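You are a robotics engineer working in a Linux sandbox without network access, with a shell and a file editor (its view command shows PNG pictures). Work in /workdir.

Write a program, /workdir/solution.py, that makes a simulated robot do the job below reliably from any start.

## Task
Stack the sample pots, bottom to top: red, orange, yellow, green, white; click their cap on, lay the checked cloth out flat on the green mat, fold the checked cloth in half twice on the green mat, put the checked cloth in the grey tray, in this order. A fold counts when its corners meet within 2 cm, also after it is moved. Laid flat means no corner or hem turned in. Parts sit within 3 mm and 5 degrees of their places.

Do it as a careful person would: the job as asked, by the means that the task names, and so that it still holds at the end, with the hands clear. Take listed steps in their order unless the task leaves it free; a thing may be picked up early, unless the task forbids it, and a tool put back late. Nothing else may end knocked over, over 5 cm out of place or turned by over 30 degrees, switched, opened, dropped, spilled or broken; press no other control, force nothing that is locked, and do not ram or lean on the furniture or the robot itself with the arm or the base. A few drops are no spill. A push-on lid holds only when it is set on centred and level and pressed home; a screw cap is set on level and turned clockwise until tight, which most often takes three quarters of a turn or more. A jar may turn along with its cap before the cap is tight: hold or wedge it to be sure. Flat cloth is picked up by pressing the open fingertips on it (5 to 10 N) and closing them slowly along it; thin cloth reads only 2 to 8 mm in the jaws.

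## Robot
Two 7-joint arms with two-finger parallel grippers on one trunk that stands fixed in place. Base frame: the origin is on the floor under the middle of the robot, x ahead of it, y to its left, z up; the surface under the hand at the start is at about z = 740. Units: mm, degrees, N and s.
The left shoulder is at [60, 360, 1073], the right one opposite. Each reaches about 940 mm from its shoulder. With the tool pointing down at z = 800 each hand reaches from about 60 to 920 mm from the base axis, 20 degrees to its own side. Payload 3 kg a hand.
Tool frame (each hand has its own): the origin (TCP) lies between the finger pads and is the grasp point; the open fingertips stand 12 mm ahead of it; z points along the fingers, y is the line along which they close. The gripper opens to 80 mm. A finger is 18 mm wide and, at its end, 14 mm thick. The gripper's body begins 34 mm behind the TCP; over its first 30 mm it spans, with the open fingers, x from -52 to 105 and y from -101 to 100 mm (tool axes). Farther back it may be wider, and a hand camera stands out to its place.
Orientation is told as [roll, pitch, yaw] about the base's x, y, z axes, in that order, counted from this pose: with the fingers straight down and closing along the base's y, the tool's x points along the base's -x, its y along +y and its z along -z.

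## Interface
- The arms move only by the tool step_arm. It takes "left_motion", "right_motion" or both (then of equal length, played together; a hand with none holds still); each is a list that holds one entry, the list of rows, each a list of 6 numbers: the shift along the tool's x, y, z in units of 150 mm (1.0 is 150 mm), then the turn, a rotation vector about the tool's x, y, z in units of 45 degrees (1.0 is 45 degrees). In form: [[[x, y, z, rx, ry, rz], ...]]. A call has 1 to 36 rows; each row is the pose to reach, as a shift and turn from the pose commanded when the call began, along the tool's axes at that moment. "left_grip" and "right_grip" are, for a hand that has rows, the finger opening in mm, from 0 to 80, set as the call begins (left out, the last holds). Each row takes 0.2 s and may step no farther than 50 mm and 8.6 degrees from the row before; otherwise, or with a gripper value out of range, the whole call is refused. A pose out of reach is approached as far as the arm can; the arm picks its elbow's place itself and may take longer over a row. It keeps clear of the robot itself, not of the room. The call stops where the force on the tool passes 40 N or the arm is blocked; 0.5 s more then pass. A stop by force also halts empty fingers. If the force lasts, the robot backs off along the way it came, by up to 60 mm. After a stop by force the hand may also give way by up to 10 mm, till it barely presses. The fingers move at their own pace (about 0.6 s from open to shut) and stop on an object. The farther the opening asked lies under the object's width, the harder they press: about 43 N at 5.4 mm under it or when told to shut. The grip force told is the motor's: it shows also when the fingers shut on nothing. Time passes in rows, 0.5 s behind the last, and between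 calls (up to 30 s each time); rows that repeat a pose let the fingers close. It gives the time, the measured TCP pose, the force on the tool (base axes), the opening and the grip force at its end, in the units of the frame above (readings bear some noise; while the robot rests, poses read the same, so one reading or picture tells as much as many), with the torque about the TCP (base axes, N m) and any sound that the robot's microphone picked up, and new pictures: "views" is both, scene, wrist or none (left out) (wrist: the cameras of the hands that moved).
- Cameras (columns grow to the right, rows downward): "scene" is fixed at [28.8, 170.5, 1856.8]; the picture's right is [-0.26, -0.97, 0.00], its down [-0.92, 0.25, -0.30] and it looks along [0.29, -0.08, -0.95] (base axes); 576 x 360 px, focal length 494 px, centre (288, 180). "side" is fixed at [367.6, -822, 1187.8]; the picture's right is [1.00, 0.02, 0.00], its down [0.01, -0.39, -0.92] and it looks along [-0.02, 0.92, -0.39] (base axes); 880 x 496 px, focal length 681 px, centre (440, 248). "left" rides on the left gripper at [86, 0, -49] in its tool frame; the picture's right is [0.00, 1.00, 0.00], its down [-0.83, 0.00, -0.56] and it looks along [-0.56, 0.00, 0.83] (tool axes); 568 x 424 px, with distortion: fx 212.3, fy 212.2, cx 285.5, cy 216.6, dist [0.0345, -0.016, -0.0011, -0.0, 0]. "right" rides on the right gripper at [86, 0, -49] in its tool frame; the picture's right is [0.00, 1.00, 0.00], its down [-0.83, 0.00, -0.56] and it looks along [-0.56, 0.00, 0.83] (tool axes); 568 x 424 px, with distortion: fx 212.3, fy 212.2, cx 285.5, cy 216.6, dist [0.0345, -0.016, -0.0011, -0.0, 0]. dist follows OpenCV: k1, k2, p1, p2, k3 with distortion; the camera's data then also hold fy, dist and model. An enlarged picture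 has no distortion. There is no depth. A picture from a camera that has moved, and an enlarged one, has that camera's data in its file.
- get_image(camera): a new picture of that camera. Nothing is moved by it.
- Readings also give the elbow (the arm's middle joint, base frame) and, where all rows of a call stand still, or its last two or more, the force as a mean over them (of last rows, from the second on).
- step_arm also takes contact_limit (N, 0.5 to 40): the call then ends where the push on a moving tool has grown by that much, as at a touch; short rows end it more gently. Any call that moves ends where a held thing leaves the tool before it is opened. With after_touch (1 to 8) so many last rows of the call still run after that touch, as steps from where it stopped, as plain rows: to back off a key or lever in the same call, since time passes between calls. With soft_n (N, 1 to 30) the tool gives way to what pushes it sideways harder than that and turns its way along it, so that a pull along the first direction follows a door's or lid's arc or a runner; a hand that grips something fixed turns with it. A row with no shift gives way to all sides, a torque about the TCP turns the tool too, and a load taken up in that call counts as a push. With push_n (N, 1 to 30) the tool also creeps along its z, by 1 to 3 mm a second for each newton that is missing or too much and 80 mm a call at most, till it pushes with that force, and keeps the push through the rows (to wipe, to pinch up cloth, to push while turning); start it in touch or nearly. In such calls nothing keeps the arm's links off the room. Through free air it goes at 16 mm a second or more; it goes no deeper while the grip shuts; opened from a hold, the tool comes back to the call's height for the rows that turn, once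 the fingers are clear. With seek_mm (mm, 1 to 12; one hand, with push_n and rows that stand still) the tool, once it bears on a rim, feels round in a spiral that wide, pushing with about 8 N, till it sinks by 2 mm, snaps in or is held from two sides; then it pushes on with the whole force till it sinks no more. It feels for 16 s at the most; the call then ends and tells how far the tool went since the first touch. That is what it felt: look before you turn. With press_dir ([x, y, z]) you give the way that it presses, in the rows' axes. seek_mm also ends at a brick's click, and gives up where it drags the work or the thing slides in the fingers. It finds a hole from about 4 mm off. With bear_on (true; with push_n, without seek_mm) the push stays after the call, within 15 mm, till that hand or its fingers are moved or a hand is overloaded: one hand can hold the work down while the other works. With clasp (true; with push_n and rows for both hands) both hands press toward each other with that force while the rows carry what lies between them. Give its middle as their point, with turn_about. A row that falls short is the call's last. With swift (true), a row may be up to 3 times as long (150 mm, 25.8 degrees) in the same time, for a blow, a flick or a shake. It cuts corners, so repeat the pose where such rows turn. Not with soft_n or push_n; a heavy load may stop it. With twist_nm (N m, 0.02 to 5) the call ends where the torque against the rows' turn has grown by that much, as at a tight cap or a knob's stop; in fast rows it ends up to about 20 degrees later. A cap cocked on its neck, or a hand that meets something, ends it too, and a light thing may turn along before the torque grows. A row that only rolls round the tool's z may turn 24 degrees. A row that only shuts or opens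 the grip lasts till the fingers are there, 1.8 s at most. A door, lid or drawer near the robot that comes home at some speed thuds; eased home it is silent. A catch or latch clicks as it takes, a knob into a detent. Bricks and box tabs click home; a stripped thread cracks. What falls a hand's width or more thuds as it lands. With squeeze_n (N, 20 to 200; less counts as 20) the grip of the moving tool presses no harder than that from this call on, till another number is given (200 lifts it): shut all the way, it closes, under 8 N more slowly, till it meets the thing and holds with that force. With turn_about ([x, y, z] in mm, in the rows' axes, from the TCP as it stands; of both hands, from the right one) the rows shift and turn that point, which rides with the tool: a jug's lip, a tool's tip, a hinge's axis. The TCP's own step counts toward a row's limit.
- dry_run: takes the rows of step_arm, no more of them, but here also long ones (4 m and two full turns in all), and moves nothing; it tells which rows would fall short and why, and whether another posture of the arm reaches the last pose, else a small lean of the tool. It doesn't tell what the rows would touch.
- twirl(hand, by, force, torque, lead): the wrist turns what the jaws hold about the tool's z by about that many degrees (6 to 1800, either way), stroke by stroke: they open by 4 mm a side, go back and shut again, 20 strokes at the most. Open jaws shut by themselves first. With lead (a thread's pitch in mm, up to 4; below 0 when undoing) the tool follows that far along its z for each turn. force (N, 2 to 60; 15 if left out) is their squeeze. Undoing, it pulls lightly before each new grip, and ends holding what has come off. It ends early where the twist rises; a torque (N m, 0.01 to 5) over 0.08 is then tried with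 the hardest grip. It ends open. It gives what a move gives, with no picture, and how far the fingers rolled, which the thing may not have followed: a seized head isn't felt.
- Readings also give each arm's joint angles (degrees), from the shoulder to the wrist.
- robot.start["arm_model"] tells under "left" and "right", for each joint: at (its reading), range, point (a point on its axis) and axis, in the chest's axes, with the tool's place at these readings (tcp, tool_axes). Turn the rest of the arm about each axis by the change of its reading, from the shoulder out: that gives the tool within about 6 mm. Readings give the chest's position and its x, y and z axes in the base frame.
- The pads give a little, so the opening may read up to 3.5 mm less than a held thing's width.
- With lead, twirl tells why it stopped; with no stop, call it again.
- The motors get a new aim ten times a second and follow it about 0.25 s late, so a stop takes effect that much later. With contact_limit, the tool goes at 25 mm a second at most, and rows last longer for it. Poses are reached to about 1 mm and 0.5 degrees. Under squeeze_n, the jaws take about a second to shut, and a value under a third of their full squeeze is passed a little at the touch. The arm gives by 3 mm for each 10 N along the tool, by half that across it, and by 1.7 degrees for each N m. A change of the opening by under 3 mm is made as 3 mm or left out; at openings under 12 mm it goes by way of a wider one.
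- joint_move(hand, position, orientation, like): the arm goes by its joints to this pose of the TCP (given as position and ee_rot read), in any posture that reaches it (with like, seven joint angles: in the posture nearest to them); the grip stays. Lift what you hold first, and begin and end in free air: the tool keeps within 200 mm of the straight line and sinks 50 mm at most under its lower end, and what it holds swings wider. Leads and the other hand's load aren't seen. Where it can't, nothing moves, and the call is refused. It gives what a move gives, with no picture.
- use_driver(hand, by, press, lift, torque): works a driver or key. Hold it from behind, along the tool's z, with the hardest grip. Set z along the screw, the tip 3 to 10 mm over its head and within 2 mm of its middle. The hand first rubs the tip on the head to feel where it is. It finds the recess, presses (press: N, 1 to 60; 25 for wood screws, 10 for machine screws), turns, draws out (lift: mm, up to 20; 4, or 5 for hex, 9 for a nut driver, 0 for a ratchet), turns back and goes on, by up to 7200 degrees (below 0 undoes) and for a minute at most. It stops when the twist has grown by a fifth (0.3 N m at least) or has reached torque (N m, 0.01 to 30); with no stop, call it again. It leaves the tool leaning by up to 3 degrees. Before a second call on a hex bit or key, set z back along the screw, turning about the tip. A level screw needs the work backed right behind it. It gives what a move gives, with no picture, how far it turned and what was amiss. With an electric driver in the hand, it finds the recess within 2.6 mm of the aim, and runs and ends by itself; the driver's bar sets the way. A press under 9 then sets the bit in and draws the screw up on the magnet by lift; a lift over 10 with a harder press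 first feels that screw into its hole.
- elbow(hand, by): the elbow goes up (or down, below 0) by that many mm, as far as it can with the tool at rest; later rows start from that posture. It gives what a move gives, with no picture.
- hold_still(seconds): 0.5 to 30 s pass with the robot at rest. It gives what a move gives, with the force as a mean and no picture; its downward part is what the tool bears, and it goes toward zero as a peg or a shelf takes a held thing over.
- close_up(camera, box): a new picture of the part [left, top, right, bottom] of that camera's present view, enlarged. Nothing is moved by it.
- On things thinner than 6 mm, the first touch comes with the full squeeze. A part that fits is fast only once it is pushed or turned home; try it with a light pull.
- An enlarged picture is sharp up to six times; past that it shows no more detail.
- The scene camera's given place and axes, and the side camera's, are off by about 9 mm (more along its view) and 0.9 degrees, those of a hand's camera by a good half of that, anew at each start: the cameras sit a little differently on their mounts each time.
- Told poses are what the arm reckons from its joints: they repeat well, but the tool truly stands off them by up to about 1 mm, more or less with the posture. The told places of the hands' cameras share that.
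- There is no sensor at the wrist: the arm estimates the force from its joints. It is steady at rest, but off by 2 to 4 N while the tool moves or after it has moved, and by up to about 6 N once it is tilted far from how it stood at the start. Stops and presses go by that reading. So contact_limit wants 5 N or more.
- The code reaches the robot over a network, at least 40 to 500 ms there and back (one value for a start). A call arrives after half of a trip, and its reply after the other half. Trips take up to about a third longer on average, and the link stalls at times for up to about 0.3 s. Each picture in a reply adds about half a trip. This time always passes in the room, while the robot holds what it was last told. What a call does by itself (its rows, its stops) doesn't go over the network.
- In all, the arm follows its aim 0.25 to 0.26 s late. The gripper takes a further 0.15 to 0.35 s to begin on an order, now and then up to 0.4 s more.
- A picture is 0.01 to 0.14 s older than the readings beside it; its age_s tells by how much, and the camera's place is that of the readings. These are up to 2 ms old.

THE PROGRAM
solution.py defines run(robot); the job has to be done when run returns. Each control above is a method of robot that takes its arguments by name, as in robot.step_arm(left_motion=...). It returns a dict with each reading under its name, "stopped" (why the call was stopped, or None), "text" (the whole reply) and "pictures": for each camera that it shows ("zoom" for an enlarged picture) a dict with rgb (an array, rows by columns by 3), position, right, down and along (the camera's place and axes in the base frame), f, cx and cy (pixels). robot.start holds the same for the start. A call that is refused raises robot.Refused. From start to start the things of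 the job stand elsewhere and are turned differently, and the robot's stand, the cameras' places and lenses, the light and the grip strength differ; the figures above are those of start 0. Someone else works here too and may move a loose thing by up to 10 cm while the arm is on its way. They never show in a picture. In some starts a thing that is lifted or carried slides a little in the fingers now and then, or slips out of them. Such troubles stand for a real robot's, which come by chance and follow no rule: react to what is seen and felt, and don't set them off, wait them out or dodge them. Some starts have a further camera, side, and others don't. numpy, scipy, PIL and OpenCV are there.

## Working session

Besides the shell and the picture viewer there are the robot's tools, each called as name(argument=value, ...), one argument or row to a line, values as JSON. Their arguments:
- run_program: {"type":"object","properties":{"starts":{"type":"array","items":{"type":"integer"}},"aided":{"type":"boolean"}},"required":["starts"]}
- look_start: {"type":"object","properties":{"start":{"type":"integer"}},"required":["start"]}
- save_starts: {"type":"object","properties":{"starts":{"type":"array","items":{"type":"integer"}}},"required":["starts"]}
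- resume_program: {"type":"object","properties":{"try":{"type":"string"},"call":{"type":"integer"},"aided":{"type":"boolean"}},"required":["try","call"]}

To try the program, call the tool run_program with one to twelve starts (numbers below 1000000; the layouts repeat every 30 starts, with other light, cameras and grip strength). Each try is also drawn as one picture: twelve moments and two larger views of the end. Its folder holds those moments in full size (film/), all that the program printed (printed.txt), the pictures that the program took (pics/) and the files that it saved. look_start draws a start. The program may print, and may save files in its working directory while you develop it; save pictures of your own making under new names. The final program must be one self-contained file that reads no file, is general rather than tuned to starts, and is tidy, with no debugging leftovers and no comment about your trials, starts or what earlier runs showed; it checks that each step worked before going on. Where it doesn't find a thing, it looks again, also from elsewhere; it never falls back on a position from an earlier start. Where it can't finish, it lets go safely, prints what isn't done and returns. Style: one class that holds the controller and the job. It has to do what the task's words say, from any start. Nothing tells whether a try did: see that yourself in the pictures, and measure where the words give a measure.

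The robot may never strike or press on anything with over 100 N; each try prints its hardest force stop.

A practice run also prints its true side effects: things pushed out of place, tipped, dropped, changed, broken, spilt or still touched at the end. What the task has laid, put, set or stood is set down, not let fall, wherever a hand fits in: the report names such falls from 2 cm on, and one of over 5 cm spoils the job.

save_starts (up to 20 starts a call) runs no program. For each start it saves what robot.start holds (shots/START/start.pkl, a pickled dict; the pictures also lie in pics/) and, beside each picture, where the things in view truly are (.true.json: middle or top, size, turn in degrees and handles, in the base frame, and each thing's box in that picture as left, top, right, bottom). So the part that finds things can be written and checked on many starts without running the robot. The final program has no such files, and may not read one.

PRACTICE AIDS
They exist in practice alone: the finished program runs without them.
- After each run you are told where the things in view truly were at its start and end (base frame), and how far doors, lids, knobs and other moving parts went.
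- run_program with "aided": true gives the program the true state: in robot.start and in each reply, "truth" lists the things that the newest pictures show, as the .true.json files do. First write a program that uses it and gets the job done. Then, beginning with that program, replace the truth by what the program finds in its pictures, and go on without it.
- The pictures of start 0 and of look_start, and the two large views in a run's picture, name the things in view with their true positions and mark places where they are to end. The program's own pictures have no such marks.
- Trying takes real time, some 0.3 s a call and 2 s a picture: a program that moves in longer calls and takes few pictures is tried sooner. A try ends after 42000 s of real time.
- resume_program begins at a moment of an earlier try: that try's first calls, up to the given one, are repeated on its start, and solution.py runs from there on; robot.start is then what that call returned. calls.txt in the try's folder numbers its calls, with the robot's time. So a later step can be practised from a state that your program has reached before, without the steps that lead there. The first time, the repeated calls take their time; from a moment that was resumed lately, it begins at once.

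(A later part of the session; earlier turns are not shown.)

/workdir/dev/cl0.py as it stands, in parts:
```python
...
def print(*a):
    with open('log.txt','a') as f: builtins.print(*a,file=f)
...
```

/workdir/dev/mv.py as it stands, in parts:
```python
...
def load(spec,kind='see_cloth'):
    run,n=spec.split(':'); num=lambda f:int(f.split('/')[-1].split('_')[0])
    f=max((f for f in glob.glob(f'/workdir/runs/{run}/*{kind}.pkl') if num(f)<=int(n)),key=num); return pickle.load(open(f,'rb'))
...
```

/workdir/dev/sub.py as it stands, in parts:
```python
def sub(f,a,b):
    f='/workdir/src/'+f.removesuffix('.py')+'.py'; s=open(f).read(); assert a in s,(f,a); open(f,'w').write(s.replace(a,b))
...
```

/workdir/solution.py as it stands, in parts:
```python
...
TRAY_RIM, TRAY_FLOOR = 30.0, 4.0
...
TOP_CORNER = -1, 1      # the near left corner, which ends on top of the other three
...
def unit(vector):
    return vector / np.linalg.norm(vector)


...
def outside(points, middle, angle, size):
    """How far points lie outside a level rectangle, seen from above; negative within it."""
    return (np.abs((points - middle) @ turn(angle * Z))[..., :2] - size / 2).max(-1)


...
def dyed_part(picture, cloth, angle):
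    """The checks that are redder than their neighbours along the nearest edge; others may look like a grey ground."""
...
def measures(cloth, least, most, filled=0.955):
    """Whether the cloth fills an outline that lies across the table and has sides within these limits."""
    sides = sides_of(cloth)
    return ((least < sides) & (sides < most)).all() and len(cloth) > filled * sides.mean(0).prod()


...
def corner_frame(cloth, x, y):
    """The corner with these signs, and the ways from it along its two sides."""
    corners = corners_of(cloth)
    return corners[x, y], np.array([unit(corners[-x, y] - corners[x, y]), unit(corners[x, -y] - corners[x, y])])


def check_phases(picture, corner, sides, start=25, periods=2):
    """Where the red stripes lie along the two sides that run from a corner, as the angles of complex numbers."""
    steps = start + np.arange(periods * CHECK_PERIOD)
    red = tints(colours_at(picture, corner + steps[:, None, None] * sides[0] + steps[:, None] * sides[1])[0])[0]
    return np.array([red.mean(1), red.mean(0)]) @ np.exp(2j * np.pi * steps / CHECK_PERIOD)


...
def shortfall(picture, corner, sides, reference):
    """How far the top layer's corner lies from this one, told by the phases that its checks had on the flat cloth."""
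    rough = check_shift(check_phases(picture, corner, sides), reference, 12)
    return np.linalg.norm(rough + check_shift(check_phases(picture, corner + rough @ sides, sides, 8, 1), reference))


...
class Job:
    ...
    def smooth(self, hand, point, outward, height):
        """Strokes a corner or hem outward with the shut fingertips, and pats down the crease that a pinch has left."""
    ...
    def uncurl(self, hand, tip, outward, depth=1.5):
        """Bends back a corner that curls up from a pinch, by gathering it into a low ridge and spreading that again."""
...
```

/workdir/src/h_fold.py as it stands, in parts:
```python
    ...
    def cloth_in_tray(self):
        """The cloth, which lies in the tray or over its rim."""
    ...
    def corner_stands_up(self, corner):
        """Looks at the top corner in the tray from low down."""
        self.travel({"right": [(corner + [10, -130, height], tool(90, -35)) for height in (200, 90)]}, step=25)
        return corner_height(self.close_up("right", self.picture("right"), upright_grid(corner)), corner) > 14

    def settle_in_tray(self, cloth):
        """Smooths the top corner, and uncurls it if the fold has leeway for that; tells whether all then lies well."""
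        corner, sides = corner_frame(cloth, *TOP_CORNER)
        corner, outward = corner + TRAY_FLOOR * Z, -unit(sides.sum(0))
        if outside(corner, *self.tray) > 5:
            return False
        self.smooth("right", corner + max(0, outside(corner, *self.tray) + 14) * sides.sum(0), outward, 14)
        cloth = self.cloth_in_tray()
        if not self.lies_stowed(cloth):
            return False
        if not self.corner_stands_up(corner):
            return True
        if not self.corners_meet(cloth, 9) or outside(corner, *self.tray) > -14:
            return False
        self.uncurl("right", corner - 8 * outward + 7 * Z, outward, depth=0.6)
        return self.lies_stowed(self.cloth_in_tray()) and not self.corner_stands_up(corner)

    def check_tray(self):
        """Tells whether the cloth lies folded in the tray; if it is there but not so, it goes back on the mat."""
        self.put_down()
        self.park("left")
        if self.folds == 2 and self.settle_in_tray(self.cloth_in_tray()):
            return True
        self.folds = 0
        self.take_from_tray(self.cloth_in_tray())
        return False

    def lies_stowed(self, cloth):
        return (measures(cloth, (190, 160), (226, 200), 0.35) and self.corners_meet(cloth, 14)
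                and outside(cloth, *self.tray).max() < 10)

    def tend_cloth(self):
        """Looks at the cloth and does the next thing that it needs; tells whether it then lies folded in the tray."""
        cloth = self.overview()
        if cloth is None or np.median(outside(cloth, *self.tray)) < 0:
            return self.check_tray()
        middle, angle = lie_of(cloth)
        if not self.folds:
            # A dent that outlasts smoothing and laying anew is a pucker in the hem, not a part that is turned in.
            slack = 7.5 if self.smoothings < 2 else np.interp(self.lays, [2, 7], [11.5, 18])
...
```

```bash
cd /workdir; cp -r src /tmp/src_185_keep; grep -n "TOP_CORNER =" solution.py; grep -n "self.phases" solution.py; python3 - <<'E'
exec(open('dev/sub.py').read())
sub('d_cloth','''def check_phases(picture, corner''','''def top_corner(cloth):
    """The frame of the folded cloth's open corner, drawn in to where the cloth ends there if its hems are bowed."""
    corner, sides = corner_frame(cloth, *TOP_CORNER)
    places = (cloth - corner) @ np.linalg.pinv(sides)
    near = places[places.max(1) < 60]
    return (corner + np.percentile(near, 1, axis=0) @ sides if len(near) > 20 else corner), sides


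def check_phases(picture, corner''')
s=open('src/h_fold.py').read()
a=s.index('        corner, sides = corner_frame(cloth, *TOP_CORNER)\n        corner, outward = corner + TRAY_FLOOR')
b=s.index('    def check_tray(self):')
s=s[:a]+'''        corner, sides = top_corner(cloth)
        corner, outward = corner + TRAY_FLOOR * Z, -unit(sides.sum(0))
        if outside(corner, *self.tray) > 5:
            return False
        spot = corner + max(0, outside(corner, *self.tray) + 14) * sides.sum(0)
        self.smooth("right", spot, outward, 14)
        for depth in (0.6, 1.2):
            cloth = self.cloth_in_tray()
            if not self.lies_stowed(cloth):
                return False
            if not self.corner_stands_up(corner):
                return True
            if not self.lies_stowed(cloth, 8):
                return False
            self.uncurl("right", spot - 8 * outward + 7 * Z, outward, depth)
        return self.lies_stowed(self.cloth_in_tray()) and not self.corner_stands_up(corner)

'''+s[b:]
a=s.index('    def lies_stowed(self, cloth):'); b=s.index('    def tend_cloth(self):')
s=s[:a]+'''    def lies_stowed(self, cloth, slack=12.5):
        """Whether the cloth lies within the tray, has the size of two folds, and its open corners meet."""
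        corner, sides = top_corner(cloth)
        return (measures(cloth, (187, 160), (232, 203), 0.34) and outside(cloth, *self.tray).max() < 10
                and shortfall(self.view, corner + 12 * Z, sides, self.phases[TOP_CORNER]) < slack)

'''+s[b:]
open('src/h_fold.py','w').write(s)
E
cat src/*.py > solution.py; python3 -m py_compile solution.py; rm -rf __pycache__; grep -n "self.view *=" solution.py; grep -n "corners_meet" solution.py
cat > /tmp/t2.py <<'E'
import sys,pickle,inspect
sys.path.insert(0,'/workdir'); sys.dont_write_bytecode=True
import solution
from solution import *
K=[c for c in vars(solution).values() if inspect.isclass(c) and hasattr(c,'settle_in_tray')][0]
for name,p,cloth,tray,ph,m in pickle.load(open('/tmp/cases.pkl','rb')):
    c=dyed_part(p,cloth,tray[1]); out=[]
    for ups in ([False],[True,False],[True,True,False],[True]*3):
        j=K.__new__(K); j.view=p; j.tray=tray; j.folds=2; j.phases=ph if isinstance(ph,dict) else {TOP_CORNER:ph}
        log=[]; it=iter(ups)
        j.smooth=lambda h,s,o,n: log.append(round(float(outside(s,*tray))))
        j.uncurl=lambda h,t,o,d: log.append('u')
        j.cloth_in_tray=lambda: c
        j.corner_stands_up=lambda k: next(it)
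        out.append((bool(j.settle_in_tray(c)),log))
    print(name,m,out)
E
timeout 120 python3 /tmp/t2.py
```

```text
41:TOP_CORNER = -1, 1      # the near left corner, which ends on top of the other three
594:        self.phases = {}
1371:        self.phases = {signs: check_phases(self.view, *corner_frame(cloth, *signs)) for signs in (TOP_CORNER, (1, 1))}
1404:        frames = {signs: corner_frame(cloth, *signs) for signs in list(self.phases)[:3 - self.folds]}
1405:        return all(shortfall(self.view, corner + 6 * self.folds * Z, sides, self.phases[signs]) < slack
597:        self.mat = self.tray = self.view = None
954:        self.view = self.picture(hand)
958:        self.view = self.close_up(hand, self.view, cloth[::20])
1410:    def corners_meet(self, cloth, slack):
1511:        elif not measures(cloth, *FOLDED[self.folds]) or not self.corners_meet(cloth, 15):
256 11 [(True, [-14]), (False, [-14]), (False, [-14]), (False, [-14])]
257 9 [(True, [-14]), (True, [-14, 'u']), (True, [-14, 'u', 'u']), (False, [-14, 'u', 'u'])]
258 10 [(True, [-21]), (True, [-21, 'u']), (True, [-21, 'u', 'u']), (False, [-21, 'u', 'u'])]
259 6 [(True, [-20]), (True, [-20, 'u']), (True, [-20, 'u', 'u']), (False, [-20, 'u', 'u'])]
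271 12 [(True, [-18]), (True, [-18, 'u']), (True, [-18, 'u', 'u']), (False, [-18, 'u', 'u'])]
273 26 [(False, [-18]), (False, [-18]), (False, [-18]), (False, [-18])]
274 13 [(True, [-16]), (True, [-16, 'u']), (True, [-16, 'u', 'u']), (False, [-16, 'u', 'u'])]
277 12 [(True, [-14]), (True, [-14, 'u']), (True, [-14, 'u', 'u']), (False, [-14, 'u', 'u'])]
278 9 [(True, [-28]), (True, [-28, 'u']), (True, [-28, 'u', 'u']), (False, [-28, 'u', 'u'])]
276 17 [(True, [-17]), (False, [-17]), (False, [-17]), (False, [-17])]
279 9 [(True, [-20]), (True, [-20, 'u']), (True, [-20, 'u', 'u']), (False, [-20, 'u', 'u'])]
283 11 [(True, [-25]), (True, [-25, 'u']), (True, [-25, 'u', 'u']), (False, [-25, 'u', 'u'])]
285 15 [(True, [-22]), (False, [-22]), (False, [-22]), (False, [-22])]
286 9 [(True, [-14]), (True, [-14, 'u']), (True, [-14, 'u', 'u']), (False, [-14, 'u', 'u'])]
287 15 [(True, [-15]), (False, [-15]), (False, [-15]), (False, [-15])]
288 10 [(True, [-23]), (True, [-23, 'u']), (True, [-23, 'u', 'u']), (False, [-23, 'u', 'u'])]
289 10 [(True, [-20]), (False, [-20]), (False, [-20]), (False, [-20])]
t21 None [(True, [-22]), (True, [-22, 'u']), (True, [-22, 'u', 'u']), (False, [-22, 'u', 'u'])]
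t23 None [(True, [-20]), (True, [-20, 'u']), (True, [-20, 'u', 'u']), (False, [-20, 'u', 'u'])]
t24 None [(True, [-22]), (True, [-22, 'u']), (True, [-22, 'u', 'u']), (False, [-22, 'u', 'u'])]
t25 None [(True, [-20]), (True, [-20, 'u']), (True, [-20, 'u', 'u']), (False, [-20, 'u', 'u'])]
t26 None [(True, [-25]), (True, [-25, 'u']), (True, [-25, 'u', 'u']), (False, [-25, 'u', 'u'])]
t28 None [(True, [-29]), (False, [-29]), (False, [-29]), (False, [-29])]
t29 None [(True, [-23]), (True, [-23, 'u']), (True, [-23, 'u', 'u']), (False, [-23, 'u', 'u'])]
290 None [(True, [-24]), (False, [-24]), (False, [-24]), (False, [-24])]
291 None [(True, [-19]), (True, [-19, 'u']), (True, [-19, 'u', 'u']), (False, [-19, 'u', 'u'])]
292 None [(True, [-21]), (True, [-21, 'u']), (True, [-21, 'u', 'u']), (False, [-21, 'u', 'u'])]
293 None [(True, [-23]), (True, [-23, 'u']), (True, [-23, 'u', 'u']), (False, [-23, 'u', 'u'])]
306 None [(True, [-18]), (True, [-18, 'u']), (True, [-18, 'u', 'u']), (False, [-18, 'u', 'u'])]
309 None [(True, [-19]), (True, [-19, 'u']), (True, [-19, 'u', 'u']), (False, [-19, 'u', 'u'])]
315 None [(False, [-15]), (False, [-15]), (False, [-15]), (False, [-15])]
321 None [(True, [-14]), (True, [-14, 'u']), (True, [-14, 'u', 'u']), (False, [-14, 'u', 'u'])]
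324 None [(True, [-17]), (False, [-17]), (False, [-17]), (False, [-17])]
327 None [(True, [-23]), (False, [-23]), (False, [-23]), (False, [-23])]
```

```bash
cd /workdir; cat src/*.py | cmp - solution.py && echo "clean build"; python3 -B - <<'E'
import ast,builtins,re
src=open('solution.py').read(); t=ast.parse(src)
import solution
names={n.id for n in ast.walk(t) if isinstance(n,ast.Name) and isinstance(n.ctx,ast.Load)}
stored={n.id for n in ast.walk(t) if isinstance(n,ast.Name) and isinstance(n.ctx,ast.Store)}|{a.arg for a in ast.walk(t) if isinstance(a,ast.arg)}|{n.name for n in ast.walk(t) if isinstance(n,(ast.FunctionDef,ast.ClassDef,ast.ExceptHandler))}
print('undefined',names-stored-set(dir(builtins))-set(vars(solution)))
attrs={n.attr for n in ast.walk(t) if isinstance(n,ast.Attribute)}
print('unused',[n.name for n in ast.walk(t) if isinstance(n,ast.FunctionDef) and n.name not in names|attrs|{'run','__init__'}])
print('longest line',max(map(len,src.splitlines())))
print('leftovers',[l for l in src.splitlines() if re.search(r'\bopen\(|pickle|truth|imwrite|\.save\(|print\(|TODO|debug',l)])
E
tail -28 solution.py; diff /tmp/solution_185.py solution.py | grep -c '^[<>]'; rm -rf __pycache__
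```

```text
clean build
undefined set()
unused []
longest line 127
leftovers ['            print(f"Stopped, because {reason}. Not done: {\'; \'.join(to_do)}.")']
                self.clear_hands()
        raise GiveUp("the cloth did not come to lie as it should")

    # The whole job

    def clear_hands(self):
        self.put_down()
        for hand in HANDS[::-1]:
            self.move({hand: self.berth(hand)})
            self.untwist(hand)

    def run(self):
        to_do = ["stacking and capping the pots", "laying out and folding the cloth, and putting it in the tray"]
        try:
            self.get_bearings()
            for step in (self.stack_pots, self.fold_cloth):
                step()
                self.clear_hands()
                del to_do[0]
        except (GiveUp, Setback, self.robot.Refused) as reason:
            print(f"Stopped, because {reason}. Not done: {'; '.join(to_do)}.")
            if self.holds_part():
                self.set_aside()
            self.clear_hands()


def run(robot):
    Job(robot).run()
38
```

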